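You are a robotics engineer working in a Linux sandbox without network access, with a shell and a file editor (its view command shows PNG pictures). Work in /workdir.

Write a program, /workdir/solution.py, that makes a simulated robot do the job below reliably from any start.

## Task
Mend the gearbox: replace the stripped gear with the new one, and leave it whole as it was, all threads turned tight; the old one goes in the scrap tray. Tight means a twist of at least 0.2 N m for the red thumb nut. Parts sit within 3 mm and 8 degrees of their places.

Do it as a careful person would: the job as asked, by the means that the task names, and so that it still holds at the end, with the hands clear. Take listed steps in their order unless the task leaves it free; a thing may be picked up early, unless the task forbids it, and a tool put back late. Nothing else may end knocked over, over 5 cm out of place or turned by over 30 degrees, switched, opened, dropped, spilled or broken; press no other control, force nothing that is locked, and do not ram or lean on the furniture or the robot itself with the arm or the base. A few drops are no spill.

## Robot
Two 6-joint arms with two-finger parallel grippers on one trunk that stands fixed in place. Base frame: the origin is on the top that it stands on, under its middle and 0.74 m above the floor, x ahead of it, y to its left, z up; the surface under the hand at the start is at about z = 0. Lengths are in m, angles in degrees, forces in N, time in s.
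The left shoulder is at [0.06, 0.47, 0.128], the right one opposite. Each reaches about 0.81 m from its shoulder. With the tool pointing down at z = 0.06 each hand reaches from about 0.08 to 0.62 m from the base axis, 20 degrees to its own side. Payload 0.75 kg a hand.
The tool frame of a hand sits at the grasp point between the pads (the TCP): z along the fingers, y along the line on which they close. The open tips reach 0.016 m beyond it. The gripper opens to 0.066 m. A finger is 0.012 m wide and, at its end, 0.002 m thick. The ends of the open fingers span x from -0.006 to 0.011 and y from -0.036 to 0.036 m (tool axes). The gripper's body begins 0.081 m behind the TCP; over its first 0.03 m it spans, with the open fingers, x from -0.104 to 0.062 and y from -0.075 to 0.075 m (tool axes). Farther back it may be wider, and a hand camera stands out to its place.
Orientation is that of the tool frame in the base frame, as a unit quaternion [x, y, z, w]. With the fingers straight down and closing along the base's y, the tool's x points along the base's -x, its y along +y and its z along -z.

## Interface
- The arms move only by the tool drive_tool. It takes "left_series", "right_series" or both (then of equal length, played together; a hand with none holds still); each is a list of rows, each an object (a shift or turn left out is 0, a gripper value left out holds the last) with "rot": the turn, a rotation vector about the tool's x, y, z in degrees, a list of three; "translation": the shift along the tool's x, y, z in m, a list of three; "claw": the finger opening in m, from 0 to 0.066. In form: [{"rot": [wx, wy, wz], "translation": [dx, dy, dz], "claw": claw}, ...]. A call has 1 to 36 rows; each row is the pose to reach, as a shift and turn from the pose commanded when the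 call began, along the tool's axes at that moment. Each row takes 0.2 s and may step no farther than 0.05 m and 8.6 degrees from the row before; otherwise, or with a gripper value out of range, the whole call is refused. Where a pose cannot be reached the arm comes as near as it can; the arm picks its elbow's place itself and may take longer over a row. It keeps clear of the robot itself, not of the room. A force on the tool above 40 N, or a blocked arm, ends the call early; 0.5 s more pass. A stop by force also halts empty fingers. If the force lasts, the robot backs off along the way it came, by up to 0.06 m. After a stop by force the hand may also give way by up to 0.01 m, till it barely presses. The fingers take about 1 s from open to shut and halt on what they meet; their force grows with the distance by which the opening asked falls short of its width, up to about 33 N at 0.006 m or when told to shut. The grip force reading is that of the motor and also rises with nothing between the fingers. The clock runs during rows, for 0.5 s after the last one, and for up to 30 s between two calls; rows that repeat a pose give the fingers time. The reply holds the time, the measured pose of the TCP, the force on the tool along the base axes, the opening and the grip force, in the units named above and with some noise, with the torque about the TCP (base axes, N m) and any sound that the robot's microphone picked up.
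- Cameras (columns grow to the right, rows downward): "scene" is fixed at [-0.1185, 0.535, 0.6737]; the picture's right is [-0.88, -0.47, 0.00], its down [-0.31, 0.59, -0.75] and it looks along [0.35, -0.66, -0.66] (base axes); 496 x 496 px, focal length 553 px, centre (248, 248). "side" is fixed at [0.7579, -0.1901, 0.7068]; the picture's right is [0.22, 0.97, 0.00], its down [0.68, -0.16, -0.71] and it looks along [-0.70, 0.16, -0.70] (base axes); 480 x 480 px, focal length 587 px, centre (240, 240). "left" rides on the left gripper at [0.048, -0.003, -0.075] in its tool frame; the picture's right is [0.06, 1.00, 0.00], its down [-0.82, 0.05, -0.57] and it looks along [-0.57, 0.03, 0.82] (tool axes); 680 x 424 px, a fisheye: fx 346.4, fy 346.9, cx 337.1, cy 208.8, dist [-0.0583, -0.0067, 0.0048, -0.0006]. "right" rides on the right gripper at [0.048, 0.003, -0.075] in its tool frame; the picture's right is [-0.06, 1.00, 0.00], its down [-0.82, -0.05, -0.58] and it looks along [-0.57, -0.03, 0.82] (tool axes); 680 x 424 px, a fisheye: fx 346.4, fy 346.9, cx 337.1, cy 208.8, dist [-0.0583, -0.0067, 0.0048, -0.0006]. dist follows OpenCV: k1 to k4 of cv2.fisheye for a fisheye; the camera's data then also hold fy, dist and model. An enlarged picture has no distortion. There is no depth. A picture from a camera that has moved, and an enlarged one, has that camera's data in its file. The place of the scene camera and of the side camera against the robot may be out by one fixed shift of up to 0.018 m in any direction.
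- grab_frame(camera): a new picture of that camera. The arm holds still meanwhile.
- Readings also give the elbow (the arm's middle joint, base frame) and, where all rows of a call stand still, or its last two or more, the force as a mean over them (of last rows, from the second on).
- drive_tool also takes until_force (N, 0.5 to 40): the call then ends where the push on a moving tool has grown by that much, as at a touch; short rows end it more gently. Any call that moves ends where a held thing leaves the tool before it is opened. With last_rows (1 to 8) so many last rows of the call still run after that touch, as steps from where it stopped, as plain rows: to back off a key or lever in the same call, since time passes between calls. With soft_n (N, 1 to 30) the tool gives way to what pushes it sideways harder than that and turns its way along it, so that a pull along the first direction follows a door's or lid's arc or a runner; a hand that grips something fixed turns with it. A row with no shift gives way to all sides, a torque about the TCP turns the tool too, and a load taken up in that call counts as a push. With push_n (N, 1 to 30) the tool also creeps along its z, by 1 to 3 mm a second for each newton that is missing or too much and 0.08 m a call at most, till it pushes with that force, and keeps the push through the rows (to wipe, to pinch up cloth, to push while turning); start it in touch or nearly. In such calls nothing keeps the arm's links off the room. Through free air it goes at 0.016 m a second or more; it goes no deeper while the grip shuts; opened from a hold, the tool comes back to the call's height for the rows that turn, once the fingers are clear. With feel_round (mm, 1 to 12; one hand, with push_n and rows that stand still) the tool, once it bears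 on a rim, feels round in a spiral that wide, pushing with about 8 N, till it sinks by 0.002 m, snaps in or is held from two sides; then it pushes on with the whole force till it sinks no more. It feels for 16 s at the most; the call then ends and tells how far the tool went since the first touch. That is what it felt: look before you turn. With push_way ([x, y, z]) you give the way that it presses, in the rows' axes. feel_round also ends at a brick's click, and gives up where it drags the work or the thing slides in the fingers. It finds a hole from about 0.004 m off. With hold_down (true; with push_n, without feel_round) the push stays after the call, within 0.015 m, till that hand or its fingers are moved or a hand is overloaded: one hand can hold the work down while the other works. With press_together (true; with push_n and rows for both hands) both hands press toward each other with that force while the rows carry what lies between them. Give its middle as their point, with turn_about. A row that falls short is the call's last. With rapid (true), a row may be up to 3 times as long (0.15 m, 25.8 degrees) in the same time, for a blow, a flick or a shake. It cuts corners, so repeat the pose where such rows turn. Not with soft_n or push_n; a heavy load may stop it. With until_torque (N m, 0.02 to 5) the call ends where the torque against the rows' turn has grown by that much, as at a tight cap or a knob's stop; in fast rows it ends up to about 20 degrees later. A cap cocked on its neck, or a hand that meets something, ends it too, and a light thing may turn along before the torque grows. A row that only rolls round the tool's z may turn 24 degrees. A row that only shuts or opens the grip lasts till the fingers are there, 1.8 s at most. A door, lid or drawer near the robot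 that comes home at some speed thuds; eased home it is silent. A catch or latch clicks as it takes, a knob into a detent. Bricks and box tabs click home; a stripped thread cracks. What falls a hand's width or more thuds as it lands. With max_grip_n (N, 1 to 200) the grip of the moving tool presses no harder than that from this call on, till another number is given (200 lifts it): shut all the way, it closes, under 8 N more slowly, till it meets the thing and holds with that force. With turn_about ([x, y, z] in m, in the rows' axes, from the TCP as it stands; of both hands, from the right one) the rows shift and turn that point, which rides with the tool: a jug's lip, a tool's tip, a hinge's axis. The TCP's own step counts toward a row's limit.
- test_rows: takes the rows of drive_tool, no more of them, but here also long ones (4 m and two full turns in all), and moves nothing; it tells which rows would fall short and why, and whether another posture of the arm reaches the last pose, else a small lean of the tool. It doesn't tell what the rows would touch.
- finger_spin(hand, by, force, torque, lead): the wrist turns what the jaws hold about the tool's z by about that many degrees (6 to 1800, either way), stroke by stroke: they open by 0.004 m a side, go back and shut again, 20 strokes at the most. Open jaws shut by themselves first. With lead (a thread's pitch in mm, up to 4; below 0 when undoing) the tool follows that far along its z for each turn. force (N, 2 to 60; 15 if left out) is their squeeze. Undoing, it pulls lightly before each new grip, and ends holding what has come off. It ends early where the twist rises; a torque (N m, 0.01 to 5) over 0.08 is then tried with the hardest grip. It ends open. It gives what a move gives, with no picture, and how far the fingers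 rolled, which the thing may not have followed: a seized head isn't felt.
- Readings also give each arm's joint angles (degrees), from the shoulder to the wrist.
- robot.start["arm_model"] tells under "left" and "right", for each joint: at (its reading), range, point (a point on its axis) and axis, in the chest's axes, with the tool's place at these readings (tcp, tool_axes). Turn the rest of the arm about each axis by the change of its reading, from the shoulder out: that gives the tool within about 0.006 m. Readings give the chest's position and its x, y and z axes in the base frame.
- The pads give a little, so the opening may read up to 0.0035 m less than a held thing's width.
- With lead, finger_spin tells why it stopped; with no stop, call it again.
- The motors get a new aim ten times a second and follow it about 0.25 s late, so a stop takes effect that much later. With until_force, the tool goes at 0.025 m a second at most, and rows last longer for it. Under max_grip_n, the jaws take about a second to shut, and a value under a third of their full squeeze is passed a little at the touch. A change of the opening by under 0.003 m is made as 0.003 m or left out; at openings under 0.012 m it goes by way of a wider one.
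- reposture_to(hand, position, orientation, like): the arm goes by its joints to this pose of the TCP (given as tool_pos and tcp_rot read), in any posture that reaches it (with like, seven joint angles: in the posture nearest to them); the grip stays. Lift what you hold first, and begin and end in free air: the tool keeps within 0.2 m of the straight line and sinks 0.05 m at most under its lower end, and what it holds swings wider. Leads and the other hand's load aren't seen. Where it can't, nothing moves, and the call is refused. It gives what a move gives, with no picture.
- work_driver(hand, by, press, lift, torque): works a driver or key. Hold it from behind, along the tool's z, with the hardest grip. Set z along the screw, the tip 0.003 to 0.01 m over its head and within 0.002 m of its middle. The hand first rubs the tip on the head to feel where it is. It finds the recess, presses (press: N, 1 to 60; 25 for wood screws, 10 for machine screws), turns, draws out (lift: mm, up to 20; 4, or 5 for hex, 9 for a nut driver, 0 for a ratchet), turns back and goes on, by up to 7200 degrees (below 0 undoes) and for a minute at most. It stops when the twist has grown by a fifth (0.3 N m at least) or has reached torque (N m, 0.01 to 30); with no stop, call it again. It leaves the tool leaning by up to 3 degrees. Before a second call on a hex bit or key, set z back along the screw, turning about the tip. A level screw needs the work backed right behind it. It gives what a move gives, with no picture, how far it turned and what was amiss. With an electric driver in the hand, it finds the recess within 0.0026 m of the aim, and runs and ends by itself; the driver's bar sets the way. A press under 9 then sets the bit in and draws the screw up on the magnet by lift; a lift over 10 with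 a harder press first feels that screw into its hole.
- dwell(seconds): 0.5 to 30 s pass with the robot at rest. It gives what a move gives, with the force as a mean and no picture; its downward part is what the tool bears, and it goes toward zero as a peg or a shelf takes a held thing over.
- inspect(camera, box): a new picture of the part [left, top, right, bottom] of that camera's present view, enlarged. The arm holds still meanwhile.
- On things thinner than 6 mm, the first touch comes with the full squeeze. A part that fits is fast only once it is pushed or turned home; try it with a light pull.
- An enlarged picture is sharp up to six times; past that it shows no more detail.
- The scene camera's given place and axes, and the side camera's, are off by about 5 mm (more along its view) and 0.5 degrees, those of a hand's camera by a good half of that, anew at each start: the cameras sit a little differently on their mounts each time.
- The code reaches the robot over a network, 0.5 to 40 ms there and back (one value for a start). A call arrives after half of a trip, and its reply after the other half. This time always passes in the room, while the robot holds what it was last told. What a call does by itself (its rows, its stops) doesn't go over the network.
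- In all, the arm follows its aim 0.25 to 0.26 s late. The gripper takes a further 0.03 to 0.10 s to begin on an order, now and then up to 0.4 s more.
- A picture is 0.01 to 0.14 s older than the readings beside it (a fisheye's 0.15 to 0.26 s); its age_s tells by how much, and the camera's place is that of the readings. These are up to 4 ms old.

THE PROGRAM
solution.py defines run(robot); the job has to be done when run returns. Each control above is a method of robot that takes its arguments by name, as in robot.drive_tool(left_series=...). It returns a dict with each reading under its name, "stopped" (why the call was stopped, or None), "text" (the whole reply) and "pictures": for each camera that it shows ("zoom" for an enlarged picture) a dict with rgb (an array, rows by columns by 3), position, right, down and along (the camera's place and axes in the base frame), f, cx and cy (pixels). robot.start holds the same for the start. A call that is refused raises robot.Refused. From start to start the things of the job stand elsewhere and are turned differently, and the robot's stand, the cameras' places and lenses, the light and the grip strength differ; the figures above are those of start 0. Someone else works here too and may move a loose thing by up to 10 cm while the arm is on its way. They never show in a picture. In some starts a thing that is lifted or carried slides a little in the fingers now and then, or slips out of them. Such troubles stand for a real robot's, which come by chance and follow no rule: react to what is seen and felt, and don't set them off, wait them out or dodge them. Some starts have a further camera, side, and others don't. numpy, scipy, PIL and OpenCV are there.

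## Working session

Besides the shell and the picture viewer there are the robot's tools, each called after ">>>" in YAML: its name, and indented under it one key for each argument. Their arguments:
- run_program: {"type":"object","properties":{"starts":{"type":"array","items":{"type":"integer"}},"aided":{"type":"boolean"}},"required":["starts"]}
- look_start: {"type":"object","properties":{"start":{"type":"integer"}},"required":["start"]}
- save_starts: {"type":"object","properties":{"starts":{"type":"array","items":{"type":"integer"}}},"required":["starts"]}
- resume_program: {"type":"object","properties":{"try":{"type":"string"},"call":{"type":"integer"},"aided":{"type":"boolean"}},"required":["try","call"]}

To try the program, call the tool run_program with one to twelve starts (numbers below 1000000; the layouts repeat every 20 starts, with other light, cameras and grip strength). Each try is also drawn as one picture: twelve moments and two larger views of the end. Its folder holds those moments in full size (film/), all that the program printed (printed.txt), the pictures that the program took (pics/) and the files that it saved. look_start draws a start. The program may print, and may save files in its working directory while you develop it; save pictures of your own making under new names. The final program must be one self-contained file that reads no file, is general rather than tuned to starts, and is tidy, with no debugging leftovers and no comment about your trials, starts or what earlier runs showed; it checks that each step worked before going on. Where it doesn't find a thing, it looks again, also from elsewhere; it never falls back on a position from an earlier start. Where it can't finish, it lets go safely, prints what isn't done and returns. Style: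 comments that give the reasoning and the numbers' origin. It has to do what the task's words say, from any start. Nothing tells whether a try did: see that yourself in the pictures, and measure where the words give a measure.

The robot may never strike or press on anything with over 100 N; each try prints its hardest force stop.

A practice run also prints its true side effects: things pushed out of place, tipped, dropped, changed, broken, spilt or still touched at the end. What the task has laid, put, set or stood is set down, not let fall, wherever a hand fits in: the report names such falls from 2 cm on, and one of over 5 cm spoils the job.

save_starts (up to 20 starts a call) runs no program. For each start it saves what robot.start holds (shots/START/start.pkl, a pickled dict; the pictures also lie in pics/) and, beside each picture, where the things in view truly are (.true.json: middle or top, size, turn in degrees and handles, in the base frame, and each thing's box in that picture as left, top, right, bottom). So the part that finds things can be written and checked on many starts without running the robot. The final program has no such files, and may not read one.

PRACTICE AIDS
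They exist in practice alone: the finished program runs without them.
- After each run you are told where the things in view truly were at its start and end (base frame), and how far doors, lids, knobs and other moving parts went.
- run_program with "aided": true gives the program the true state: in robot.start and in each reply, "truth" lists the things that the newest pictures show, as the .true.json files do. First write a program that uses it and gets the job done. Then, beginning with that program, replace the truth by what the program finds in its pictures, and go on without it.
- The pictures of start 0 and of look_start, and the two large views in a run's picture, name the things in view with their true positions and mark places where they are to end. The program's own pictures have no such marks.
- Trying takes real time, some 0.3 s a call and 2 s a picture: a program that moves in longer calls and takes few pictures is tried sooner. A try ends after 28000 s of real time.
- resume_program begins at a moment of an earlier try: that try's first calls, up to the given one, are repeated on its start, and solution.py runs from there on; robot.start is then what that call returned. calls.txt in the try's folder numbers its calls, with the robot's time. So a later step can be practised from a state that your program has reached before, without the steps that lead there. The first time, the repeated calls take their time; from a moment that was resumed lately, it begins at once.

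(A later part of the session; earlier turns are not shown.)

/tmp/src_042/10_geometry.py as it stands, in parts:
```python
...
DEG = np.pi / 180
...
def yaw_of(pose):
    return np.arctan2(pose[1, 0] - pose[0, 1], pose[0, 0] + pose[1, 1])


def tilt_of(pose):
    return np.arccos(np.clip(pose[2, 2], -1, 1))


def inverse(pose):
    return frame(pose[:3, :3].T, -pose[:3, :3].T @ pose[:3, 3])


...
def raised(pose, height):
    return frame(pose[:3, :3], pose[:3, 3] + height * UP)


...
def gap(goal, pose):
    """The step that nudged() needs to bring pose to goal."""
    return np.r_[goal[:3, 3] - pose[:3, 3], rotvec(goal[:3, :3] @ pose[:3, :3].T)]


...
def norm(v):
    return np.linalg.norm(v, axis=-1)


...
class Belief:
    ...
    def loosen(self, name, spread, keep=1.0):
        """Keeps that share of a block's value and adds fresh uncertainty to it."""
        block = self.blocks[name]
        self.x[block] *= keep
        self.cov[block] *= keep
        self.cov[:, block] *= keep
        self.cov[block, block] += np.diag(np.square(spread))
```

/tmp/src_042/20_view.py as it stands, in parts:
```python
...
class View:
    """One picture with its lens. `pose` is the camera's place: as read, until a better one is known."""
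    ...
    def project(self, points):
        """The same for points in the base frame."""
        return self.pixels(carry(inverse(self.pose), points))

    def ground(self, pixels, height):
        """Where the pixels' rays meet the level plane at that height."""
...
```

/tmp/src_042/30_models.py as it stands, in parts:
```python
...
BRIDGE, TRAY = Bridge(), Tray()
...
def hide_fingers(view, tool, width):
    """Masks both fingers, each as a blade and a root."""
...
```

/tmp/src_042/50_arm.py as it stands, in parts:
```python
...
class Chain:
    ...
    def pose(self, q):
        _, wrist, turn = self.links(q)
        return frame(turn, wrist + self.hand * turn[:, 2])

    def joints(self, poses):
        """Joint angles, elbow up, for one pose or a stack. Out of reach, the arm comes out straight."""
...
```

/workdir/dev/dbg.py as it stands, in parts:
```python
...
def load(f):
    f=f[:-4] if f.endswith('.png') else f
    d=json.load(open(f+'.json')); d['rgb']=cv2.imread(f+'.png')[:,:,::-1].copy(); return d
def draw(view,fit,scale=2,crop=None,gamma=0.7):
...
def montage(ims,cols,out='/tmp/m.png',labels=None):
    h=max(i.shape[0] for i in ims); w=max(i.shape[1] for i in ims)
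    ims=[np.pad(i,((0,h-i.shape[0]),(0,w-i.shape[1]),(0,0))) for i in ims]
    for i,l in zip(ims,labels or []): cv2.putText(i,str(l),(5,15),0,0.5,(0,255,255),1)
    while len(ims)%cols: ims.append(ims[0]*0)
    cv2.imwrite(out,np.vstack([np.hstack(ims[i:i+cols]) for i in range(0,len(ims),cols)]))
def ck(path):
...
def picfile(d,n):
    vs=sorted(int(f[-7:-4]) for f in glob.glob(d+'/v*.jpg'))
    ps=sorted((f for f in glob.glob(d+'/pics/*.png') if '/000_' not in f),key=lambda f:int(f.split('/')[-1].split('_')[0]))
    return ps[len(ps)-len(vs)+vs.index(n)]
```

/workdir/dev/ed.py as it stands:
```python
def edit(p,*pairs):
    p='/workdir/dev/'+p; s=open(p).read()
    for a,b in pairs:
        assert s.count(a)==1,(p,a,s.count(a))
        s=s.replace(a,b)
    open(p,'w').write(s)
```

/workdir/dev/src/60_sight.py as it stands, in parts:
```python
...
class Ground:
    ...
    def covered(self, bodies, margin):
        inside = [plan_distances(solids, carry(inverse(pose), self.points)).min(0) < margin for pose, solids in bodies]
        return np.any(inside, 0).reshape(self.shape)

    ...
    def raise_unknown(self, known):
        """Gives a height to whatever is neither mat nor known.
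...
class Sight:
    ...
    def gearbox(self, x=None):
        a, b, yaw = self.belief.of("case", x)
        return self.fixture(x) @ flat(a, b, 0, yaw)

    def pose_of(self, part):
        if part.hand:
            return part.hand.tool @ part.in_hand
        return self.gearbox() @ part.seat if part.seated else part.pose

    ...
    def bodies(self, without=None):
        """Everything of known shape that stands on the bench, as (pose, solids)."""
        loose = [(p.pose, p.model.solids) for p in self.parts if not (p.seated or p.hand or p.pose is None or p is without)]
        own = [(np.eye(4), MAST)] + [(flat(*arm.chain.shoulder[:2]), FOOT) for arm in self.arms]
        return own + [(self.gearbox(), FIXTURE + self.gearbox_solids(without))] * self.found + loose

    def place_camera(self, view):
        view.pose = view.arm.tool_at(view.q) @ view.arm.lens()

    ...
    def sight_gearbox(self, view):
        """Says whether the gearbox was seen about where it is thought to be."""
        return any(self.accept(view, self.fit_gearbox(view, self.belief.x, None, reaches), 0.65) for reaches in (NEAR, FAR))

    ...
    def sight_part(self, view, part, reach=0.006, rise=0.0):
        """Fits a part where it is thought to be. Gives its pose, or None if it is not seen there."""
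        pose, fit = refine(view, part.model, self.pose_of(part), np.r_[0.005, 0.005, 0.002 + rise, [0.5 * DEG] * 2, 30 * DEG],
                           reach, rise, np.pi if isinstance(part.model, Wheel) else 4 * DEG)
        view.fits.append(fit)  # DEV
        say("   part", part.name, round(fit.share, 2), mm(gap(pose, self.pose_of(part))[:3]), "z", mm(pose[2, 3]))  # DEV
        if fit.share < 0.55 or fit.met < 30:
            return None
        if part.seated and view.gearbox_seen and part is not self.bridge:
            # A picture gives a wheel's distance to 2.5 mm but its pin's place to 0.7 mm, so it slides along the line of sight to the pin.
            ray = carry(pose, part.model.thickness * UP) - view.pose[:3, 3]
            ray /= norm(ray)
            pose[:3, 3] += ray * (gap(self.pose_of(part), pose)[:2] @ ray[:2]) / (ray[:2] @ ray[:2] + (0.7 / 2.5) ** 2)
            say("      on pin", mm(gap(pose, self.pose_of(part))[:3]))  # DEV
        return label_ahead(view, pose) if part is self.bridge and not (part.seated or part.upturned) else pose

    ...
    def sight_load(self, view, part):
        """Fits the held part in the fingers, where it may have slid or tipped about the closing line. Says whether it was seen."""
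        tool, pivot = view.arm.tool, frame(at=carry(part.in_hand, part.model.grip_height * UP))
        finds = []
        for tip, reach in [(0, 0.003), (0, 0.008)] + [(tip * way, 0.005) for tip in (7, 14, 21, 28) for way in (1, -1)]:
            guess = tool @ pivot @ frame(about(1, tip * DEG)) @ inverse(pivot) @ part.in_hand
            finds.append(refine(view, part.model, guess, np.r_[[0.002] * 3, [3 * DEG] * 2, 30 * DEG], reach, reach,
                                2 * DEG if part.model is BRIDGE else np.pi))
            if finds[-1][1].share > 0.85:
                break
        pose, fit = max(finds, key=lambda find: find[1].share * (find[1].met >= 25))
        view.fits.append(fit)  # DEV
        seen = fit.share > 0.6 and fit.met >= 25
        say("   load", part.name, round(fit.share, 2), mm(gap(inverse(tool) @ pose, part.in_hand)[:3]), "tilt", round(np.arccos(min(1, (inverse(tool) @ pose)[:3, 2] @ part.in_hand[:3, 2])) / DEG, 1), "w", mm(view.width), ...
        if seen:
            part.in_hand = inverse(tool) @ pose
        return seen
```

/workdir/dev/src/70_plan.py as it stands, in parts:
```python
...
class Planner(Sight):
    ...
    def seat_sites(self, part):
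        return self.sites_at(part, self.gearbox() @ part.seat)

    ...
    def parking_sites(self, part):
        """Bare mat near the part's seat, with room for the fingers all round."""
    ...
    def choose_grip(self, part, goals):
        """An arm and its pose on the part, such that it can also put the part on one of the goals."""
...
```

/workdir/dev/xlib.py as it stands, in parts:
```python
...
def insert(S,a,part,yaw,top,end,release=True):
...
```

```bash
cd /workdir/dev; export OMP_NUM_THREADS=1 OPENBLAS_NUM_THREADS=1; cat > /tmp/t.py <<'EOF'
exec(open('/workdir/dev/dbg.py').read())
ims=[]
for run,c,n,what in [('035_start51','08',306,'load'),('035_start51','08',309,'load'),('035_start51','08',349,'seat'),('035_start51','08',353,'seat'),('033_start34','08',299,'seat'),('035_start52','08',346,'seat'),('042_start113','06',255,'old'),('033_start34','06',259,'old')]:
    d='/workdir/runs/'+run
    M=ck(d+'/ck_%s.pkl'%c)
    f=picfile(d,n); p=load(f); side='left' if 'left' in f else 'right'
    arm=[a for a in M.arms if a.side==side][0]
    v=View(p); q=arm.chain.joints(v.pose@inverse(arm.mount)); arm.q=q
    v.arm,v.q,v.width=arm,q,0.019 if what=='load' else 0.031
    M.belief.loosen((side,'local'),arm.LOCAL*3,0)
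    M.place_camera(v); hide_fingers(v,arm.tool,v.width)
    part=M.old if what=='old' else M.new
    if what=='load':
        part.seated=False; part.hand=arm; part.in_hand=inverse(arm.tool)@raised(M.gearbox()@part.seat,0.076+0.012-0.020)
        M.sight_load(v,part)
    else:
        part.seated=True
        v.gearbox_seen=M.sight_gearbox(v); M.sight_part(v,part,0.002,0.008)
    c0=v.project(M.pose_of(part)[:3,3])
    ims.append(draw(v,v.fits[-1],1.5,(c0[0]-140,c0[1]-130,c0[0]+140,c0[1]+100),1.5))
montage(ims,4)
EOF
timeout 500 python3 /tmp/t.py
```

```text
   load new gear 0.85 [0.3 0.  0.3] tilt 0.4 w 19.0 1
   load new gear 0.59 [0.6 0.5 2.8] tilt 0.7 w 19.0 10
   part new gear 0.4 [ 2.6 -0.2  4.3] z 24.3
   part new gear 0.87 [0.1 0.4 1. ] z 21.0
      on pin [0.1 0.4 1. ]
   part new gear 0.87 [-0.2  0.2  1.4] z 21.4
      on pin [-0.2  0.2  1.3]
   part new gear 0.91 [-0.1  0.1  0.2] z 20.2
      on pin [-0.1  0.1  0.1]
   part stripped gear 0.64 [-0.  -0.3 -0.9] z 19.1
      on pin [-0.  -0.2 -1.4]
   part stripped gear 0.69 [ 0.1  0.2 -2.6] z 17.4
      on pin [ 0.1  0.1 -2.3]
```

View /tmp/m.png

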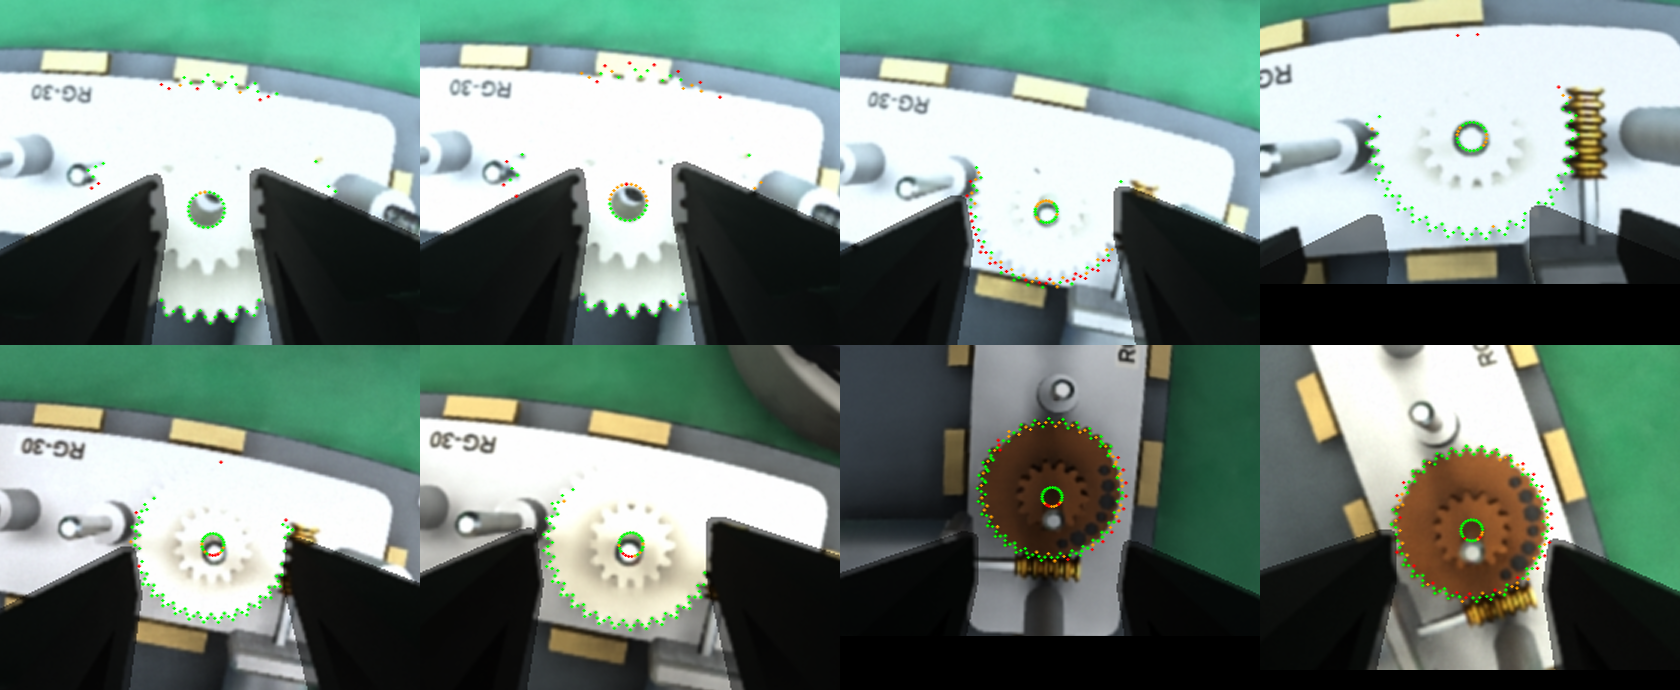

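```bash
cd /workdir/dev; cat > /tmp/e.py <<'EOF'
import sys; sys.path.insert(0,'/workdir/dev')
from ed import edit
edit('src/60_sight.py',
("""        if fit.share < 0.55 or fit.met < 30:
            return None
        if part.seated and""","""        if fit.share < 0.55 - 0.07 * (part is self.old) or fit.met < 30:  # the stripped gear lacks some of its teeth
            return None
        if part.seated and"""),
("""        seen = fit.share > 0.6 and fit.met >= 25
""","""        # A white gear over the white case shows little of its rim. That will do to confirm its pose, but not to change it.
        changed = norm(gap(pose, tool @ part.in_hand)[:3]) > 0.002
        seen = fit.share > (0.6 if changed else 0.45) and fit.met >= 25
"""))
EOF
python3 /tmp/e.py; ./build.sh /workdir/dev/full.py
```

```text
(no output)
```

>>> run_program:
  starts: [118,119,120,121,122,123,124,125,126,127,128,51]

```text
start 118: the program ran to its end; ended at 990 s after 505 calls; force stops 0; side effects: none; picture: runs/043_start118/film.png
truly, at the start (base frame, m): new gear middle [0.211, -0.153, 0.011], turned 7.0 degrees; middle gear middle [0.25, -0.002, 0.042], turned -90.0 degrees; output gear middle [0.25, -0.038, 0.053], turned -90.0 degrees; bearing bridge middle [0.25, 0.0, 0.07], turned -90.0 degrees; red thumb nut middle [0.25, 0.084, 0.081], turned -90.0 degrees; red thumb nut middle [0.25, -0.084, 0.081], turned -90.0 degrees; stripped gear middle [0.25, 0.034, 0.031], turned -90.0 degrees; scrap tray top [0.276, 0.252, 0.004], turned -63.0 degrees; scrap tray middle [0.276, 0.252, 0.015], turned -63.0 degrees; leaflet middle [0.509, 0.016, 0.133], turned -92.0 degrees; gearbox case middle [0.281, 0.0, 0.05], turned -90.0 degrees; limit switch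 middle [0.425, 0.51, 0.013], turned -93.0 degrees; parts bin middle [0.5, 0.55, 0.043], turned -92.0 degrees; limit switch middle [0.428, 0.595, 0.013], turned -90.0 degrees
truly, at the end (base frame, m): new gear middle [0.25, 0.034, 0.031], turned 12.0 degrees; middle gear middle [0.25, -0.002, 0.042], turned -84.0 degrees; output gear middle [0.25, -0.038, 0.053], turned -76.0 degrees; bearing bridge middle [0.25, 0.0, 0.069], turned -90.0 degrees; red thumb nut middle [0.251, 0.084, 0.081], turned 173.0 degrees; red thumb nut middle [0.25, -0.084, 0.081], turned -104.0 degrees; stripped gear middle [0.276, 0.251, 0.015], turned -75.0 degrees; scrap tray top [0.276, 0.252, 0.004], turned -63.0 degrees; scrap tray middle [0.276, 0.252, 0.015], turned -63.0 degrees; limit switch middle [0.428, 0.595, 0.013], turned -90.0 degrees; hex bolt middle [0.487, -0.517, 0.009], turned -90.0 degrees; hex bolt middle [0.469, -0.58, 0.009], turned -87.0 degrees; parts bin middle [0.5, -0.55, 0.043], turned -88.0 degrees; hex bolt middle [0.51, -0.516, 0.009], turned -86.0 degrees; parts bin middle [0.5, 0.55, 0.043], turned -92.0 degrees; hex bolt middle [0.576, -0.514, 0.009], turned -89.0 degrees
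DONE
cpu 51

start 119: the program ran to its end; ended at 1003 s after 485 calls; force stops 0; side effects: none; picture: runs/043_start119/film.png
truly, at the start (base frame, m): new gear middle [0.229, -0.307, 0.011], turned -119.0 degrees; middle gear middle [0.2, -0.102, 0.042], turned -90.0 degrees; output gear middle [0.2, -0.138, 0.053], turned -90.0 degrees; bearing bridge middle [0.2, -0.1, 0.07], turned -90.0 degrees; red thumb nut middle [0.2, -0.016, 0.081], turned -90.0 degrees; red thumb nut middle [0.2, -0.184, 0.081], turned -90.0 degrees; stripped gear middle [0.2, -0.066, 0.031], turned -90.0 degrees; scrap tray top [0.246, 0.138, 0.004], turned -97.0 degrees; parts bin middle [0.45, 0.45, 0.043], turned -92.0 degrees; limit switch middle [0.378, 0.495, 0.013], turned -90.0 degrees; limit switch middle [0.375, 0.41, 0.013], turned -93.0 degrees; limit switch middle [0.434, 0.409, 0.013], turned -94.0 degrees; limit switch middle [0.522, 0.405, 0.013], turned -89.0 degrees; leaflet middle [0.447, -0.171, 0.133], turned -93.0 degrees; hex bolt middle [0.437, -0.617, 0.009], turned -90.0 degrees; hex bolt middle [0.46, -0.616, 0.009], turned -86.0 degrees
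truly, at the end (base frame, m): new gear middle [0.2, -0.066, 0.031], turned -90.0 degrees; middle gear middle [0.2, -0.102, 0.042], turned 164.0 degrees; output gear middle [0.2, -0.138, 0.053], turned -106.0 degrees; bearing bridge middle [0.2, -0.1, 0.069], turned -91.0 degrees; red thumb nut middle [0.201, -0.016, 0.081], turned -111.0 degrees; red thumb nut middle [0.199, -0.184, 0.081], turned -129.0 degrees; stripped gear middle [0.247, 0.137, 0.015], turned 164.0 degrees; scrap tray top [0.246, 0.138, 0.004], turned -97.0 degrees; limit switch middle [0.375, 0.41, 0.013], turned -93.0 degrees; limit switch middle [0.378, 0.495, 0.013], turned -90.0 degrees; limit switch middle [0.434, 0.409, 0.013], turned -94.0 degrees; parts bin middle [0.45, 0.45, 0.043], turned -92.0 degrees; limit switch middle [0.522, 0.405, 0.013], turned -89.0 degrees; parts bin middle [0.45, -0.65, 0.043], turned -88.0 degrees; leaflet middle [0.447, -0.171, 0.133], turned -93.0 degrees; scrap tray middle [0.246, 0.138, 0.015], turned -97.0 degrees
[352] TROUBLE the first nut has tipped in the fingers
[354] TROUBLE the left hand fell short of its place
DONE
cpu 56

start 120: the program ran to its end; ended at 982 s after 498 calls; force stops 0; side effects: none; picture: runs/043_start120/film.png
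truly, at the start (base frame, m): new gear middle [0.281, -0.282, 0.011], turned -120.0 degrees; middle gear middle [0.25, -0.052, 0.042], turned -90.0 degrees; output gear middle [0.25, -0.088, 0.053], turned -90.0 degrees; bearing bridge middle [0.25, -0.05, 0.07], turned -90.0 degrees; red thumb nut middle [0.25, 0.034, 0.081], turned -90.0 degrees; red thumb nut middle [0.25, -0.134, 0.081], turned -90.0 degrees; stripped gear middle [0.25, -0.016, 0.031], turned -90.0 degrees; scrap tray top [0.233, 0.209, 0.004], turned -72.0 degrees; gearbox case middle [0.281, -0.05, 0.05], turned -90.0 degrees; leaflet middle [0.47, -0.124, 0.133], turned -86.0 degrees; scrap tray middle [0.233, 0.209, 0.015], turned -72.0 degrees
truly, at the end (base frame, m): new gear middle [0.25, -0.016, 0.031], turned -93.0 degrees; middle gear middle [0.25, -0.052, 0.042], turned -98.0 degrees; output gear middle [0.25, -0.088, 0.053], turned -83.0 degrees; bearing bridge middle [0.25, -0.05, 0.069], turned -90.0 degrees; red thumb nut middle [0.25, 0.034, 0.081], turned 175.0 degrees; red thumb nut middle [0.25, -0.134, 0.081], turned -121.0 degrees; stripped gear middle [0.232, 0.207, 0.015], turned -76.0 degrees; scrap tray top [0.233, 0.209, 0.004], turned -72.0 degrees; scrap tray middle [0.233, 0.209, 0.015], turned -72.0 degrees; parts bin middle [0.5, 0.5, 0.043], turned -92.0 degrees; hex bolt middle [0.469, -0.63, 0.009], turned -87.0 degrees; parts bin middle [0.5, -0.6, 0.043], turned -88.0 degrees; leaflet middle [0.47, -0.124, 0.133], turned -86.0 degrees; hex bolt middle [0.576, -0.564, 0.009], turned -89.0 degrees
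DONE
cpu 52

start 121: the program ran to its end; ended at 1162 s after 497 calls; force stops 0; side effects: none; picture: runs/043_start121/film.png
truly, at the start (base frame, m): new gear middle [0.083, -0.117, 0.011], turned 14.0 degrees; middle gear middle [0.15, 0.048, 0.042], turned -90.0 degrees; output gear middle [0.15, 0.012, 0.053], turned -90.0 degrees; bearing bridge middle [0.15, 0.05, 0.07], turned -90.0 degrees; red thumb nut middle [0.15, 0.134, 0.081], turned -90.0 degrees; red thumb nut middle [0.15, -0.034, 0.081], turned -90.0 degrees; stripped gear middle [0.15, 0.084, 0.031], turned -90.0 degrees; scrap tray top [0.093, 0.277, 0.004], turned -73.0 degrees; parts bin middle [0.4, -0.5, 0.043], turned -88.0 degrees; hex bolt middle [0.388, -0.466, 0.009], turned -90.0 degrees; hex bolt middle [0.41, -0.466, 0.009], turned -86.0 degrees; hex bolt middle [0.369, -0.53, 0.009], turned -87.0 degrees; hex bolt middle [0.476, -0.464, 0.009], turned -89.0 degrees; parts bin middle [0.4, -0.8, 0.043], turned -92.0 degrees; scrap tray middle [0.093, 0.277, 0.015], turned -73.0 degrees; air fitting middle [0.332, -0.828, 0.012], turned -94.0 degrees
truly, at the end (base frame, m): new gear middle [0.15, 0.084, 0.031], turned 1.0 degrees; middle gear middle [0.15, 0.048, 0.042], turned -98.0 degrees; output gear middle [0.15, 0.012, 0.053], turned -98.0 degrees; bearing bridge middle [0.15, 0.05, 0.069], turned -90.0 degrees; red thumb nut middle [0.15, 0.134, 0.081], turned -179.0 degrees; red thumb nut middle [0.15, -0.034, 0.081], turned -119.0 degrees; stripped gear middle [0.092, 0.277, 0.015], turned -135.0 degrees; scrap tray top [0.093, 0.277, 0.004], turned -73.0 degrees; hex bolt middle [0.388, -0.466, 0.009], turned -90.0 degrees; parts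 bin middle [0.4, -0.5, 0.043], turned -88.0 degrees; hex bolt middle [0.369, -0.53, 0.009], turned -87.0 degrees; hex bolt middle [0.41, -0.466, 0.009], turned -86.0 degrees; parts bin middle [0.4, 0.6, 0.043], turned -92.0 degrees; hex bolt middle [0.476, -0.464, 0.009], turned -89.0 degrees; limit switch middle [0.327, 0.645, 0.013], turned -90.0 degrees; scrap tray middle [0.093, 0.277, 0.015], turned -73.0 degrees
[356] TROUBLE the first nut has tipped in the fingers
DONE
cpu 48

start 122: the program ran to its end; ended at 989 s after 500 calls; force stops 0; side effects: none; picture: runs/043_start122/film.png
truly, at the start (base frame, m): new gear middle [0.307, -0.239, 0.011], turned 139.0 degrees; middle gear middle [0.2, -0.052, 0.042], turned -90.0 degrees; output gear middle [0.2, -0.088, 0.053], turned -90.0 degrees; bearing bridge middle [0.2, -0.05, 0.07], turned -90.0 degrees; red thumb nut middle [0.2, 0.034, 0.081], turned -90.0 degrees; red thumb nut middle [0.2, -0.134, 0.081], turned -90.0 degrees; stripped gear middle [0.2, -0.016, 0.031], turned -90.0 degrees; scrap tray top [0.209, 0.219, 0.004], turned -57.0 degrees; leaflet middle [0.464, -0.039, 0.133], turned -90.0 degrees; scrap tray middle [0.209, 0.219, 0.015], turned -57.0 degrees; gearbox case middle [0.231, -0.05, 0.05], turned -90.0 degrees
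truly, at the end (base frame, m): new gear middle [0.2, -0.016, 0.031], turned 149.0 degrees; middle gear middle [0.2, -0.052, 0.042], turned -98.0 degrees; output gear middle [0.2, -0.088, 0.053], turned -91.0 degrees; bearing bridge middle [0.2, -0.051, 0.069], turned -91.0 degrees; red thumb nut middle [0.201, 0.034, 0.081], turned -117.0 degrees; red thumb nut middle [0.199, -0.134, 0.081], turned -134.0 degrees; stripped gear middle [0.211, 0.216, 0.015], turned -75.0 degrees; scrap tray top [0.209, 0.219, 0.004], turned -57.0 degrees; parts bin middle [0.45, 0.5, 0.043], turned -92.0 degrees; scrap tray middle [0.209, 0.219, 0.015], turned -57.0 degrees; parts bin middle [0.45, -0.6, 0.043], turned -88.0 degrees
[92] TROUBLE the first nut has tipped in the fingers
DONE
cpu 52

start 123: the program ran to its end; ended at 989 s after 477 calls; force stops 0; side effects: none; picture: runs/043_start123/film.png
truly, at the start (base frame, m): new gear middle [0.249, -0.145, 0.011], turned -93.0 degrees; middle gear middle [0.25, 0.048, 0.042], turned -90.0 degrees; output gear middle [0.25, 0.012, 0.053], turned -90.0 degrees; bearing bridge middle [0.25, 0.05, 0.07], turned -90.0 degrees; red thumb nut middle [0.25, 0.134, 0.081], turned -90.0 degrees; red thumb nut middle [0.25, -0.034, 0.081], turned -90.0 degrees; stripped gear middle [0.25, 0.084, 0.031], turned -90.0 degrees; scrap tray top [0.27, 0.26, 0.004], turned -105.0 degrees; leaflet middle [0.487, 0.028, 0.133], turned -93.0 degrees; gearbox case middle [0.281, 0.05, 0.05], turned -90.0 degrees; scrap tray middle [0.27, 0.26, 0.015], turned -105.0 degrees
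truly, at the end (base frame, m): new gear middle [0.25, 0.084, 0.031], turned 119.0 degrees; middle gear middle [0.25, 0.048, 0.042], turned -91.0 degrees; output gear middle [0.25, 0.012, 0.053], turned -84.0 degrees; bearing bridge middle [0.25, 0.049, 0.069], turned -91.0 degrees; red thumb nut middle [0.251, 0.134, 0.081], turned -165.0 degrees; red thumb nut middle [0.249, -0.034, 0.081], turned -127.0 degrees; stripped gear middle [0.27, 0.258, 0.015], turned -76.0 degrees; scrap tray top [0.27, 0.26, 0.004], turned -105.0 degrees; scrap tray middle [0.27, 0.26, 0.015], turned -105.0 degrees; hex bolt middle [0.469, -0.53, 0.009], turned -87.0 degrees; hex bolt middle [0.487, -0.467, 0.009], turned -90.0 degrees; parts bin middle [0.5, -0.5, 0.043], turned -88.0 degrees; hex bolt middle [0.51, -0.466, 0.009], turned -86.0 degrees; parts bin middle [0.5, 0.6, 0.043], turned -92.0 degrees; hex bolt middle [0.576, -0.464, 0.009], turned -89.0 degrees; gearbox case middle [0.281, 0.05, 0.05], turned -90.0 degrees
DONE
cpu 52

start 124: the program ran to its end; ended at 1031 s after 522 calls; force stops 0; side effects: none; picture: runs/043_start124/film.png
truly, at the start (base frame, m): new gear middle [0.295, -0.184, 0.011], turned -100.0 degrees; middle gear middle [0.3, -0.002, 0.042], turned -90.0 degrees; output gear middle [0.3, -0.038, 0.053], turned -90.0 degrees; bearing bridge middle [0.3, 0.0, 0.07], turned -90.0 degrees; red thumb nut middle [0.3, 0.084, 0.081], turned -90.0 degrees; red thumb nut middle [0.3, -0.084, 0.081], turned -90.0 degrees; stripped gear middle [0.3, 0.034, 0.031], turned -90.0 degrees; scrap tray top [0.324, 0.216, 0.004], turned -68.0 degrees; scrap tray middle [0.324, 0.216, 0.015], turned -68.0 degrees; gearbox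 case middle [0.331, 0.0, 0.05], turned -90.0 degrees; leaflet middle [0.561, 0.115, 0.133], turned -91.0 degrees; limit switch middle [0.475, 0.51, 0.013], turned -93.0 degrees
truly, at the end (base frame, m): new gear middle [0.3, 0.034, 0.031], turned 146.0 degrees; middle gear middle [0.3, -0.002, 0.042], turned -76.0 degrees; output gear middle [0.3, -0.038, 0.053], turned -99.0 degrees; bearing bridge middle [0.3, -0.001, 0.069], turned -91.0 degrees; red thumb nut middle [0.301, 0.084, 0.081], turned -134.0 degrees; red thumb nut middle [0.299, -0.084, 0.081], turned -124.0 degrees; stripped gear middle [0.326, 0.214, 0.015], turned -76.0 degrees; scrap tray top [0.324, 0.216, 0.004], turned -68.0 degrees; limit switch middle [0.475, 0.51, 0.013], turned -93.0 degrees; scrap tray middle [0.324, 0.216, 0.015], turned -68.0 degrees; limit switch middle [0.478, 0.595, 0.013], turned -90.0 degrees; limit switch middle [0.534, 0.509, 0.013], turned -94.0 degrees; hex bolt middle [0.537, -0.517, 0.009], turned -90.0 degrees; parts bin middle [0.55, -0.55, 0.043], turned -88.0 degrees; hex bolt middle [0.56, -0.516, 0.009], turned -86.0 degrees; parts bin middle [0.55, 0.55, 0.043], turned -92.0 degrees
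DONE
cpu 51

start 125: the program ran to its end; ended at 976 s after 484 calls; force stops 0; side effects: none; picture: runs/043_start125/film.png
truly, at the start (base frame, m): new gear middle [0.292, -0.244, 0.011], turned 29.0 degrees; middle gear middle [0.25, -0.052, 0.042], turned -90.0 degrees; output gear middle [0.25, -0.088, 0.053], turned -90.0 degrees; bearing bridge middle [0.25, -0.05, 0.07], turned -90.0 degrees; red thumb nut middle [0.25, 0.034, 0.081], turned -90.0 degrees; red thumb nut middle [0.25, -0.134, 0.081], turned -90.0 degrees; stripped gear middle [0.25, -0.016, 0.031], turned -90.0 degrees; scrap tray top [0.261, 0.246, 0.004], turned -73.0 degrees; leaflet middle [0.494, -0.003, 0.133], turned -88.0 degrees; gearbox case middle [0.281, -0.05, 0.05], turned -90.0 degrees; scrap tray middle [0.261, 0.246, 0.015], turned -73.0 degrees
truly, at the end (base frame, m): new gear middle [0.251, -0.016, 0.031], turned 56.0 degrees; middle gear middle [0.25, -0.052, 0.042], turned -99.0 degrees; output gear middle [0.25, -0.088, 0.053], turned -99.0 degrees; bearing bridge middle [0.25, -0.05, 0.069], turned -91.0 degrees; red thumb nut middle [0.251, 0.034, 0.081], turned -130.0 degrees; red thumb nut middle [0.249, -0.134, 0.081], turned -174.0 degrees; stripped gear middle [0.263, 0.244, 0.015], turned -67.0 degrees; scrap tray top [0.261, 0.246, 0.004], turned -73.0 degrees; scrap tray middle [0.261, 0.246, 0.015], turned -73.0 degrees; parts bin middle [0.5, 0.5, 0.043], turned -92.0 degrees; hex bolt middle [0.469, -0.63, 0.009], turned -87.0 degrees; parts bin middle [0.5, -0.6, 0.043], turned -88.0 degrees
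DONE
cpu 55

start 126: the program ran to its end; ended at 990 s after 489 calls; force stops 0; side effects: none; picture: runs/043_start126/film.png
truly, at the start (base frame, m): new gear middle [0.249, -0.255, 0.011], turned -145.0 degrees; middle gear middle [0.2, -0.002, 0.042], turned -90.0 degrees; output gear middle [0.2, -0.038, 0.053], turned -90.0 degrees; bearing bridge middle [0.2, 0.0, 0.07], turned -90.0 degrees; red thumb nut middle [0.2, 0.084, 0.081], turned -90.0 degrees; red thumb nut middle [0.2, -0.084, 0.081], turned -90.0 degrees; stripped gear middle [0.2, 0.034, 0.031], turned -90.0 degrees; scrap tray top [0.21, 0.286, 0.004], turned -79.0 degrees; leaflet middle [0.453, -0.069, 0.133], turned -86.0 degrees; gearbox case middle [0.231, 0.0, 0.05], turned -90.0 degrees; scrap tray middle [0.21, 0.286, 0.015], turned -79.0 degrees
truly, at the end (base frame, m): new gear middle [0.2, 0.034, 0.031], turned -114.0 degrees; middle gear middle [0.2, -0.002, 0.042], turned -107.0 degrees; output gear middle [0.2, -0.038, 0.053], turned -91.0 degrees; bearing bridge middle [0.2, 0.0, 0.069], turned -91.0 degrees; red thumb nut middle [0.201, 0.084, 0.081], turned -137.0 degrees; red thumb nut middle [0.199, -0.084, 0.081], turned -171.0 degrees; stripped gear middle [0.212, 0.289, 0.015], turned -67.0 degrees; scrap tray top [0.21, 0.286, 0.004], turned -79.0 degrees; scrap tray middle [0.21, 0.286, 0.015], turned -79.0 degrees; hex bolt middle [0.437, -0.517, 0.009], turned -90.0 degrees; limit switch middle [0.378, 0.595, 0.013], turned -90.0 degrees; hex bolt middle [0.419, -0.58, 0.009], turned -87.0 degrees; parts bin middle [0.45, -0.55, 0.043], turned -88.0 degrees; hex bolt middle [0.46, -0.516, 0.009], turned -86.0 degrees; parts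 bin middle [0.45, 0.55, 0.043], turned -92.0 degrees; hex bolt middle [0.526, -0.514, 0.009], turned -89.0 degrees
DONE
cpu 55

start 127: the program ran to its end; ended at 1380 s after 587 calls; force stops 0; side effects: none; picture: runs/043_start127/film.png
truly, at the start (base frame, m): new gear middle [0.088, -0.306, 0.011], turned 105.0 degrees; middle gear middle [0.15, -0.052, 0.042], turned -90.0 degrees; output gear middle [0.15, -0.088, 0.053], turned -90.0 degrees; bearing bridge middle [0.15, -0.05, 0.07], turned -90.0 degrees; red thumb nut middle [0.15, 0.034, 0.081], turned -90.0 degrees; red thumb nut middle [0.15, -0.134, 0.081], turned -90.0 degrees; stripped gear middle [0.15, -0.016, 0.031], turned -90.0 degrees; scrap tray top [0.131, 0.163, 0.004], turned -76.0 degrees; leaflet middle [0.375, -0.102, 0.133], turned -85.0 degrees; gearbox case middle [0.181, -0.05, 0.05], turned -90.0 degrees; scrap tray middle [0.131, 0.163, 0.015], turned -76.0 degrees
truly, at the end (base frame, m): new gear middle [0.15, -0.016, 0.031], turned -36.0 degrees; middle gear middle [0.15, -0.052, 0.042], turned -83.0 degrees; output gear middle [0.15, -0.088, 0.053], turned -82.0 degrees; bearing bridge middle [0.15, -0.05, 0.069], turned -91.0 degrees; red thumb nut middle [0.151, 0.034, 0.081], turned 175.0 degrees; red thumb nut middle [0.149, -0.134, 0.081], turned -129.0 degrees; stripped gear middle [0.132, 0.161, 0.015], turned -7.0 degrees; scrap tray top [0.131, 0.163, 0.004], turned -76.0 degrees; parts bin middle [0.4, 0.5, 0.043], turned -92.0 degrees; parts bin middle [0.4, -0.6, 0.043], turned -88.0 degrees; hex bolt middle [0.369, -0.63, 0.009], turned -87.0 degrees; leaflet middle [0.375, -0.102, 0.133], turned -85.0 degrees; scrap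 tray middle [0.131, 0.163, 0.015], turned -76.0 degrees
[339] TROUBLE the output gear is not where it was
[386] TROUBLE the bridge slipped out of the fingers
DONE
cpu 97

start 128: the program ran to its end; ended at 972 s after 370 calls; force stops 0; side effects: none; picture: runs/043_start128/film.png
truly, at the start (base frame, m): new gear middle [0.032, -0.095, 0.011], turned -27.0 degrees; middle gear middle [0.15, -0.052, 0.042], turned -90.0 degrees; output gear middle [0.15, -0.088, 0.053], turned -90.0 degrees; bearing bridge middle [0.15, -0.05, 0.07], turned -90.0 degrees; red thumb nut middle [0.15, 0.034, 0.081], turned -90.0 degrees; red thumb nut middle [0.15, -0.134, 0.081], turned -90.0 degrees; stripped gear middle [0.15, -0.016, 0.031], turned -90.0 degrees; scrap tray top [0.159, 0.248, 0.004], turned -125.0 degrees; leaflet middle [0.377, -0.105, 0.133], turned -90.0 degrees; gearbox case middle [0.181, -0.05, 0.05], turned -90.0 degrees; scrap tray middle [0.159, 0.248, 0.015], turned -125.0 degrees; parts bin middle [0.4, 0.5, 0.043], turned -92.0 degrees
truly, at the end (base frame, m): new gear middle [0.15, -0.016, 0.031], turned 10.0 degrees; middle gear middle [0.15, -0.052, 0.042], turned -91.0 degrees; output gear middle [0.15, -0.088, 0.053], turned -113.0 degrees; bearing bridge middle [0.37, -0.382, 0.005], turned -28.0 degrees; red thumb nut middle [0.221, 0.141, 0.008], turned 145.0 degrees; red thumb nut middle [0.205, -0.239, 0.008], turned -50.0 degrees; stripped gear middle [0.158, 0.245, 0.015], turned -51.0 degrees; scrap tray top [0.159, 0.248, 0.004], turned -125.0 degrees; parts bin middle [0.4, 0.5, 0.043], turned -92.0 degrees; parts bin middle [0.4, -0.6, 0.043], turned -88.0 degrees; hex bolt middle [0.369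, -0.63, 0.009], turned -87.0 degrees; scrap tray middle [0.159, 0.248, 0.015], turned -125.0 degrees; hex bolt middle [0.476, -0.564, 0.009], turned -89.0 degrees; leaflet middle [0.377, -0.105, 0.133], turned -90.0 degrees
[356] TROUBLE the bridge is not where it was
[369] TROUBLE no hand can take the bridge
[369] TROUBLE no hand can take the bridge
[369] TROUBLE no hand can take the bridge
[369] TROUBLE no hand can take the bridge
[369] TROUBLE no hand can take the bridge
[369] TROUBLE no hand can take the bridge
[369] TROUBLE no hand can take the bridge
GAVE UP put the bridge on
cpu 90

start 51: the program ran to its end; ended at 1447 s after 559 calls; force stops 0; side effects: none; picture: runs/043_start51/film.png
truly, at the start (base frame, m): new gear middle [0.183, -0.276, 0.011], turned -41.0 degrees; middle gear middle [0.15, -0.052, 0.042], turned -90.0 degrees; output gear middle [0.15, -0.088, 0.053], turned -90.0 degrees; bearing bridge middle [0.15, -0.05, 0.07], turned -90.0 degrees; red thumb nut middle [0.15, 0.034, 0.081], turned -90.0 degrees; red thumb nut middle [0.15, -0.134, 0.081], turned -90.0 degrees; stripped gear middle [0.15, -0.016, 0.031], turned -90.0 degrees; scrap tray top [0.094, 0.231, 0.004], turned -59.0 degrees; leaflet middle [0.386, 0.005, 0.133], turned -93.0 degrees; gearbox case middle [0.181, -0.05, 0.05], turned -90.0 degrees; scrap tray middle [0.094, 0.231, 0.015], turned -59.0 degrees
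truly, at the end (base frame, m): new gear middle [0.15, -0.016, 0.031], turned -90.0 degrees; middle gear middle [0.15, -0.052, 0.042], turned -107.0 degrees; output gear middle [0.15, -0.088, 0.053], turned -92.0 degrees; bearing bridge middle [0.15, -0.049, 0.069], turned -91.0 degrees; red thumb nut middle [0.151, 0.034, 0.081], turned -131.0 degrees; red thumb nut middle [0.149, -0.134, 0.081], turned -99.0 degrees; stripped gear middle [0.096, 0.235, 0.015], turned -150.0 degrees; scrap tray top [0.094, 0.231, 0.004], turned -59.0 degrees; limit switch middle [0.328, 0.545, 0.013], turned -90.0 degrees; parts bin middle [0.4, 0.5, 0.043], turned -92.0 degrees; parts bin middle [0.4, -0.6, 0.043], turned -88.0 degrees; hex bolt middle [0.369, -0.63, 0.009], turned -87.0 degrees; scrap tray middle [0.094, 0.231, 0.015], turned -59.0 degrees
[203] TROUBLE the second nut has tipped in the fingers
[207] TROUBLE the second nut has tipped in the fingers
[336] TROUBLE the new gear is not where it was
DONE
cpu 85
```

```bash
cd /workdir; grep -v "  v[0-9]\|twist\|on pin\|lowered\|caught" runs/043_start128/log.txt | sed -n '1,200p' | grep -n -i "bridge\|fallen\|TROUBLE" | head -40; cd dev; export OMP_NUM_THREADS=1 OPENBLAS_NUM_THREADS=1; cat > /tmp/t.py <<'EOF'
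exec(open('/workdir/dev/dbg.py').read())
d='/workdir/runs/043_start128'
for c in ('04','end'):
    M=ck(d+'/ck_%s.pkl'%c); print(c,M.bridge.pose[:3,3],yaw_of(M.bridge.pose)/DEG,tilt_of(M.bridge.pose)/DEG)
g=M.ground; im=np.dstack([g.heights*900,g.ever_bare*150,g.now_bare*60]).astype('uint8')
for p,s in M.bodies(): im[g.covered([(p,s)],0)]+=np.array([0,0,180],'uint8')
cv2.imwrite('/tmp/m.png',cv2.resize(im[::-1,::-1],None,fx=2,fy=2))
EOF
python3 /tmp/t.py
```

```text
23:[193 592] take bridge None
24:[197 601]    part bridge 0.9 [ 0.6 -0.3 -0.1] z 64.9
25:[202 611] set_down bridge right
26:[206 618]    load bridge 0.8 [ 0.2 -0.1  0.1] tilt 0.9 w 29.4 10
27:[215 645]    part bridge 0.97 [ 0.   0.1 -0.1] z -0.1
66:[352 897] take bridge None
67:[356 905]    part bridge 0.0 [0. 0. 0.] z -0.1
68:[356 905] TROUBLE the bridge is not where it was
69:[356 905] search bridge None
70:[363 919]    fallen 0.92 1.0 204 [ 363.5 -386.9    3.8] tilt 1
71:[366 934]    fallen 0.92 1.0 204 [ 363.7 -386.6    3.9] tilt 0
72:[369 946]    fallen 0.92 1.0 179 [ 363.7 -387.1    3.1] tilt 1
73:[369 946] take bridge None
74:[369 946] TROUBLE no hand can take the bridge
75:[369 946] take bridge None
76:[369 946] TROUBLE no hand can take the bridge
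77:[369 946] take bridge None
78:[369 946] TROUBLE no hand can take the bridge
79:[369 946] take bridge None
80:[369 946] TROUBLE no hand can take the bridge
81:[369 946] take bridge None
82:[369 946] TROUBLE no hand can take the bridge
83:[369 946] take bridge None
84:[369 946] TROUBLE no hand can take the bridge
85:[369 946] take bridge None
86:[369 946] TROUBLE no hand can take the bridge
88:[370 972] Not done: put the bridge on; screw the first nut tight; screw the second nut tight.
04 [ 0.3001 -0.4197 -0.0001] 59.84406578661712 0.34199048560366646
end [ 0.3637 -0.3867  0.    ] 61.57320389766472 0.0
```

View /tmp/m.png

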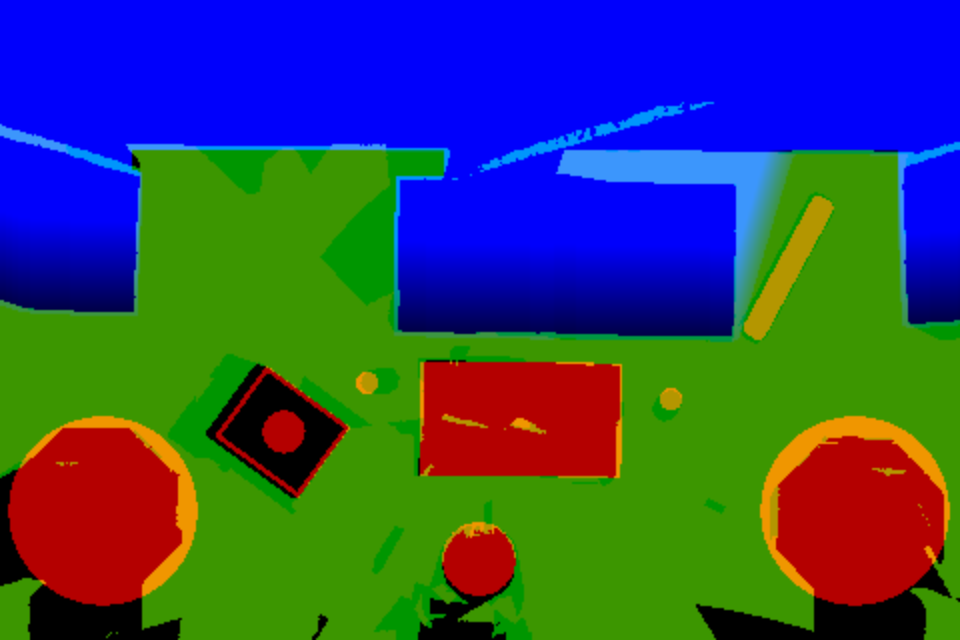

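View /workdir/runs/043_start128/film.png

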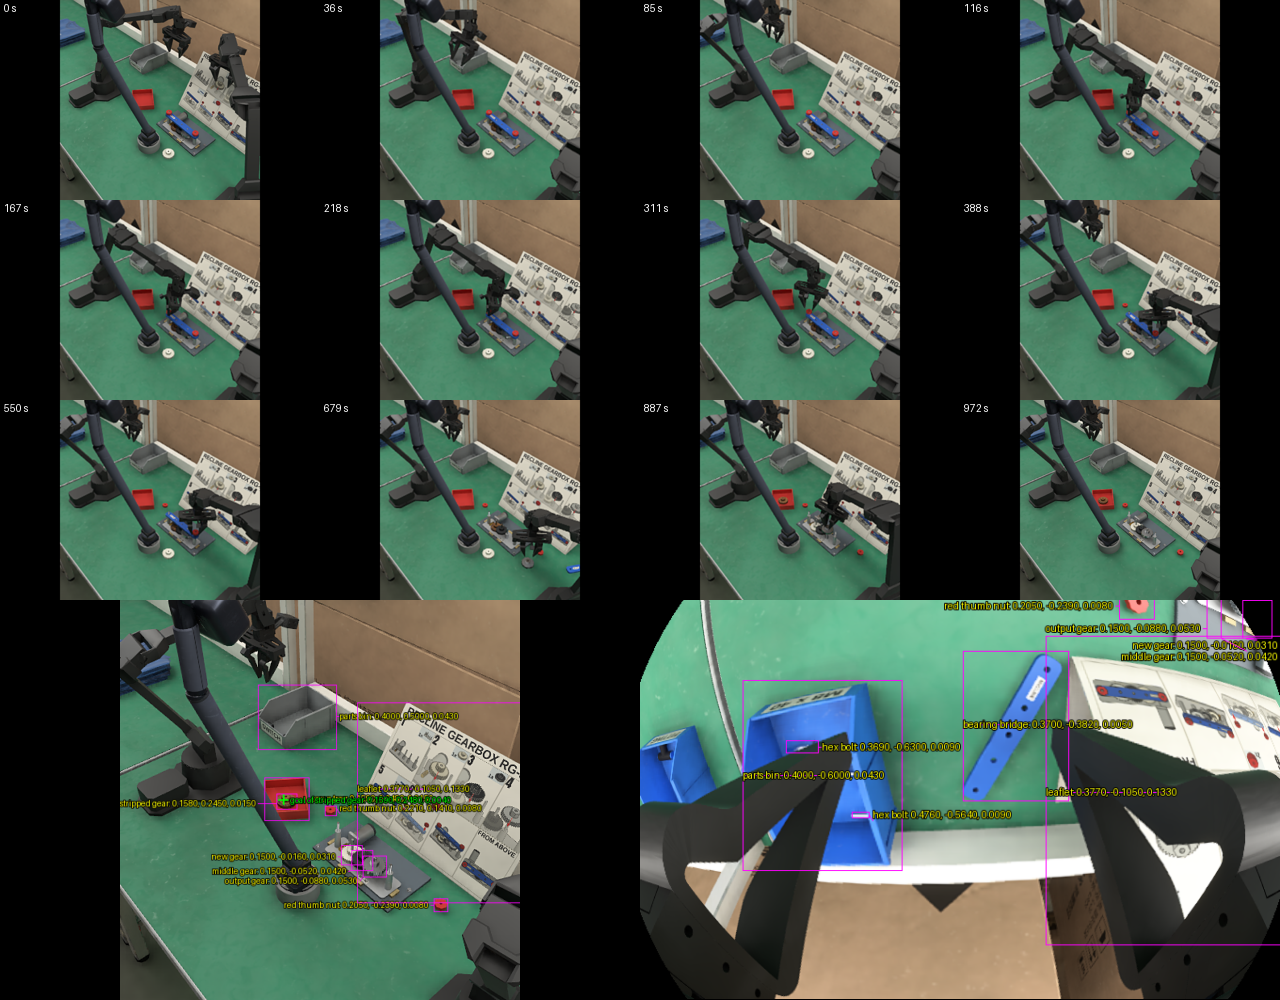

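```bash
cd /workdir/dev; export OMP_NUM_THREADS=1 OPENBLAS_NUM_THREADS=1; cat moved.py; cat /tmp/l20; cat > /tmp/t.py <<'EOF'
exec(open('/workdir/dev/dbg.py').read())
d='/workdir/runs/043_start128'
M=ck(d+'/ck_end.pkl')
M.ground.raise_unknown([(pose, TRAY.plan if solids is TRAY.solids else solids) for pose, solids in M.bodies()])
t=time.time(); p=M.choose_grip(M.bridge,M.seat_sites(M.bridge)); print(p and (p[0].side,inverse(M.bridge.pose)@p[1]),time.time()-t)
p=M.choose_grip(M.bridge,M.parking_sites(M.bridge)); print(p and (p[0].side,inverse(M.bridge.pose)@p[1]),time.time()-t)
g=M.ground; im=np.dstack([g.heights*900,g.ever_bare*150,g.now_bare*60]).astype('uint8')
for p,s in M.bodies(): im[g.covered([(p,s)],0)]+=np.array([0,0,180],'uint8')
cv2.imwrite('/tmp/m.png',cv2.resize(im[::-1,::-1],None,fx=2,fy=2))
EOF
python3 /tmp/t.py
```

```text
exec(open('/workdir/dev/dbg.py').read())
def lean(t): return round(np.degrees(np.arccos(-t[2,2])))
def sim(path):
    M=ck(path); out=[]
    for a in M.arms: a.chain.high[2]=Chain.ELBOW_LIMIT; a.width=0.04
    M.ground.heights[:]=0; M.ground.raise_unknown([(pose, TRAY.plan if list(solids)==list(TRAY.solids) else solids) for pose, solids in M.bodies()])
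    def move(part,goals):
        plan=M.choose_grip(part,goals(part))
        arm,tool=plan; pose=M.pose_of(part)
        arm.q=arm.joints_for(raised(tool,0.03)); part.in_hand=inverse(tool)@pose; part.hand=arm; part.seated=False
        site=M.choose_site(part,goals(part))
        part.hand=None; part.seated=goals==M.seat_sites; part.pose=flat(*site[:3,3],yaw_of(site))
    def probe(part):
        home=part.pose.copy(); s=''
        for a in np.arange(0,360,45)*DEG:
            part.pose=flat(0.1*np.cos(a),0.1*np.sin(a))@home
            pts=carry(part.pose,skin(part.model.plan))
            if any(plan_distances(so,carry(inverse(po),pts)).min()<0.008 for po,so in M.bodies(part)) or M.ground.heights[M.ground.cells(pts)].max()>0: s+='.'; continue
            if part is M.tray: ok=M.choose_grip(M.old,M.tray_sites(M.old)); s+='o' if ok else 'X'
            else: s+='o' if M.choose_grip(part,M.seat_sites(part)) else 'p' if M.choose_grip(part,M.parking_sites(part)) else 'X'
        part.pose=home; out.append('%s(%d,%d)%s'%(part.name[:3],home[0,3]*100,home[1,3]*100,s))
    for n in M.nuts: move(n,M.parking_sites)
    for p in (M.bridge,M.output,M.middle): move(p,M.parking_sites)
    probe(M.tray); move(M.old,M.tray_sites)
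    for p in (M.new,M.middle,M.output,M.bridge,*M.nuts): probe(p); move(p,M.seat_sites)
    print(path.split('/')[1][4:],' '.join(out),flush=True)
for p in sys.argv[1:]: sim(p)
runs/033_start20/ck_01.pkl
runs/033_start41/ck_01.pkl
runs/035_start42/ck_01.pkl
runs/035_start43/ck_01.pkl
runs/030_start24/ck_01.pkl
runs/033_start25/ck_01.pkl
runs/033_start26/ck_01.pkl
runs/035_start47/ck_01.pkl
runs/035_start48/ck_01.pkl
runs/031_start29/ck_01.pkl
runs/031_start30/ck_01.pkl
runs/035_start51/ck_01.pkl
runs/035_start52/ck_01.pkl
runs/033_start33/ck_01.pkl
runs/035_start54/ck_01.pkl
runs/031_start35/ck_01.pkl
runs/031_start36/ck_01.pkl
runs/033_start37/ck_01.pkl
runs/035_start58/ck_01.pkl
runs/033_start39/ck_01.pkl
('right', array([[-0.    , -1.    ,  0.    , -0.    ],
       [-1.    ,  0.    ,  0.    , -0.0563],
       [-0.    ,  0.    , -1.    ,  0.0169],
       [ 0.    ,  0.    ,  0.    ,  1.    ]])) 0.0806879997253418
('right', array([[-0.0046,  0.9986,  0.0521, -0.0009],
       [ 0.9962,  0.    ,  0.0872, -0.0248],
       [ 0.087 ,  0.0523, -0.9948,  0.0169],
       [ 0.    ,  0.    ,  0.    ,  1.    ]])) 0.5158660411834717
```

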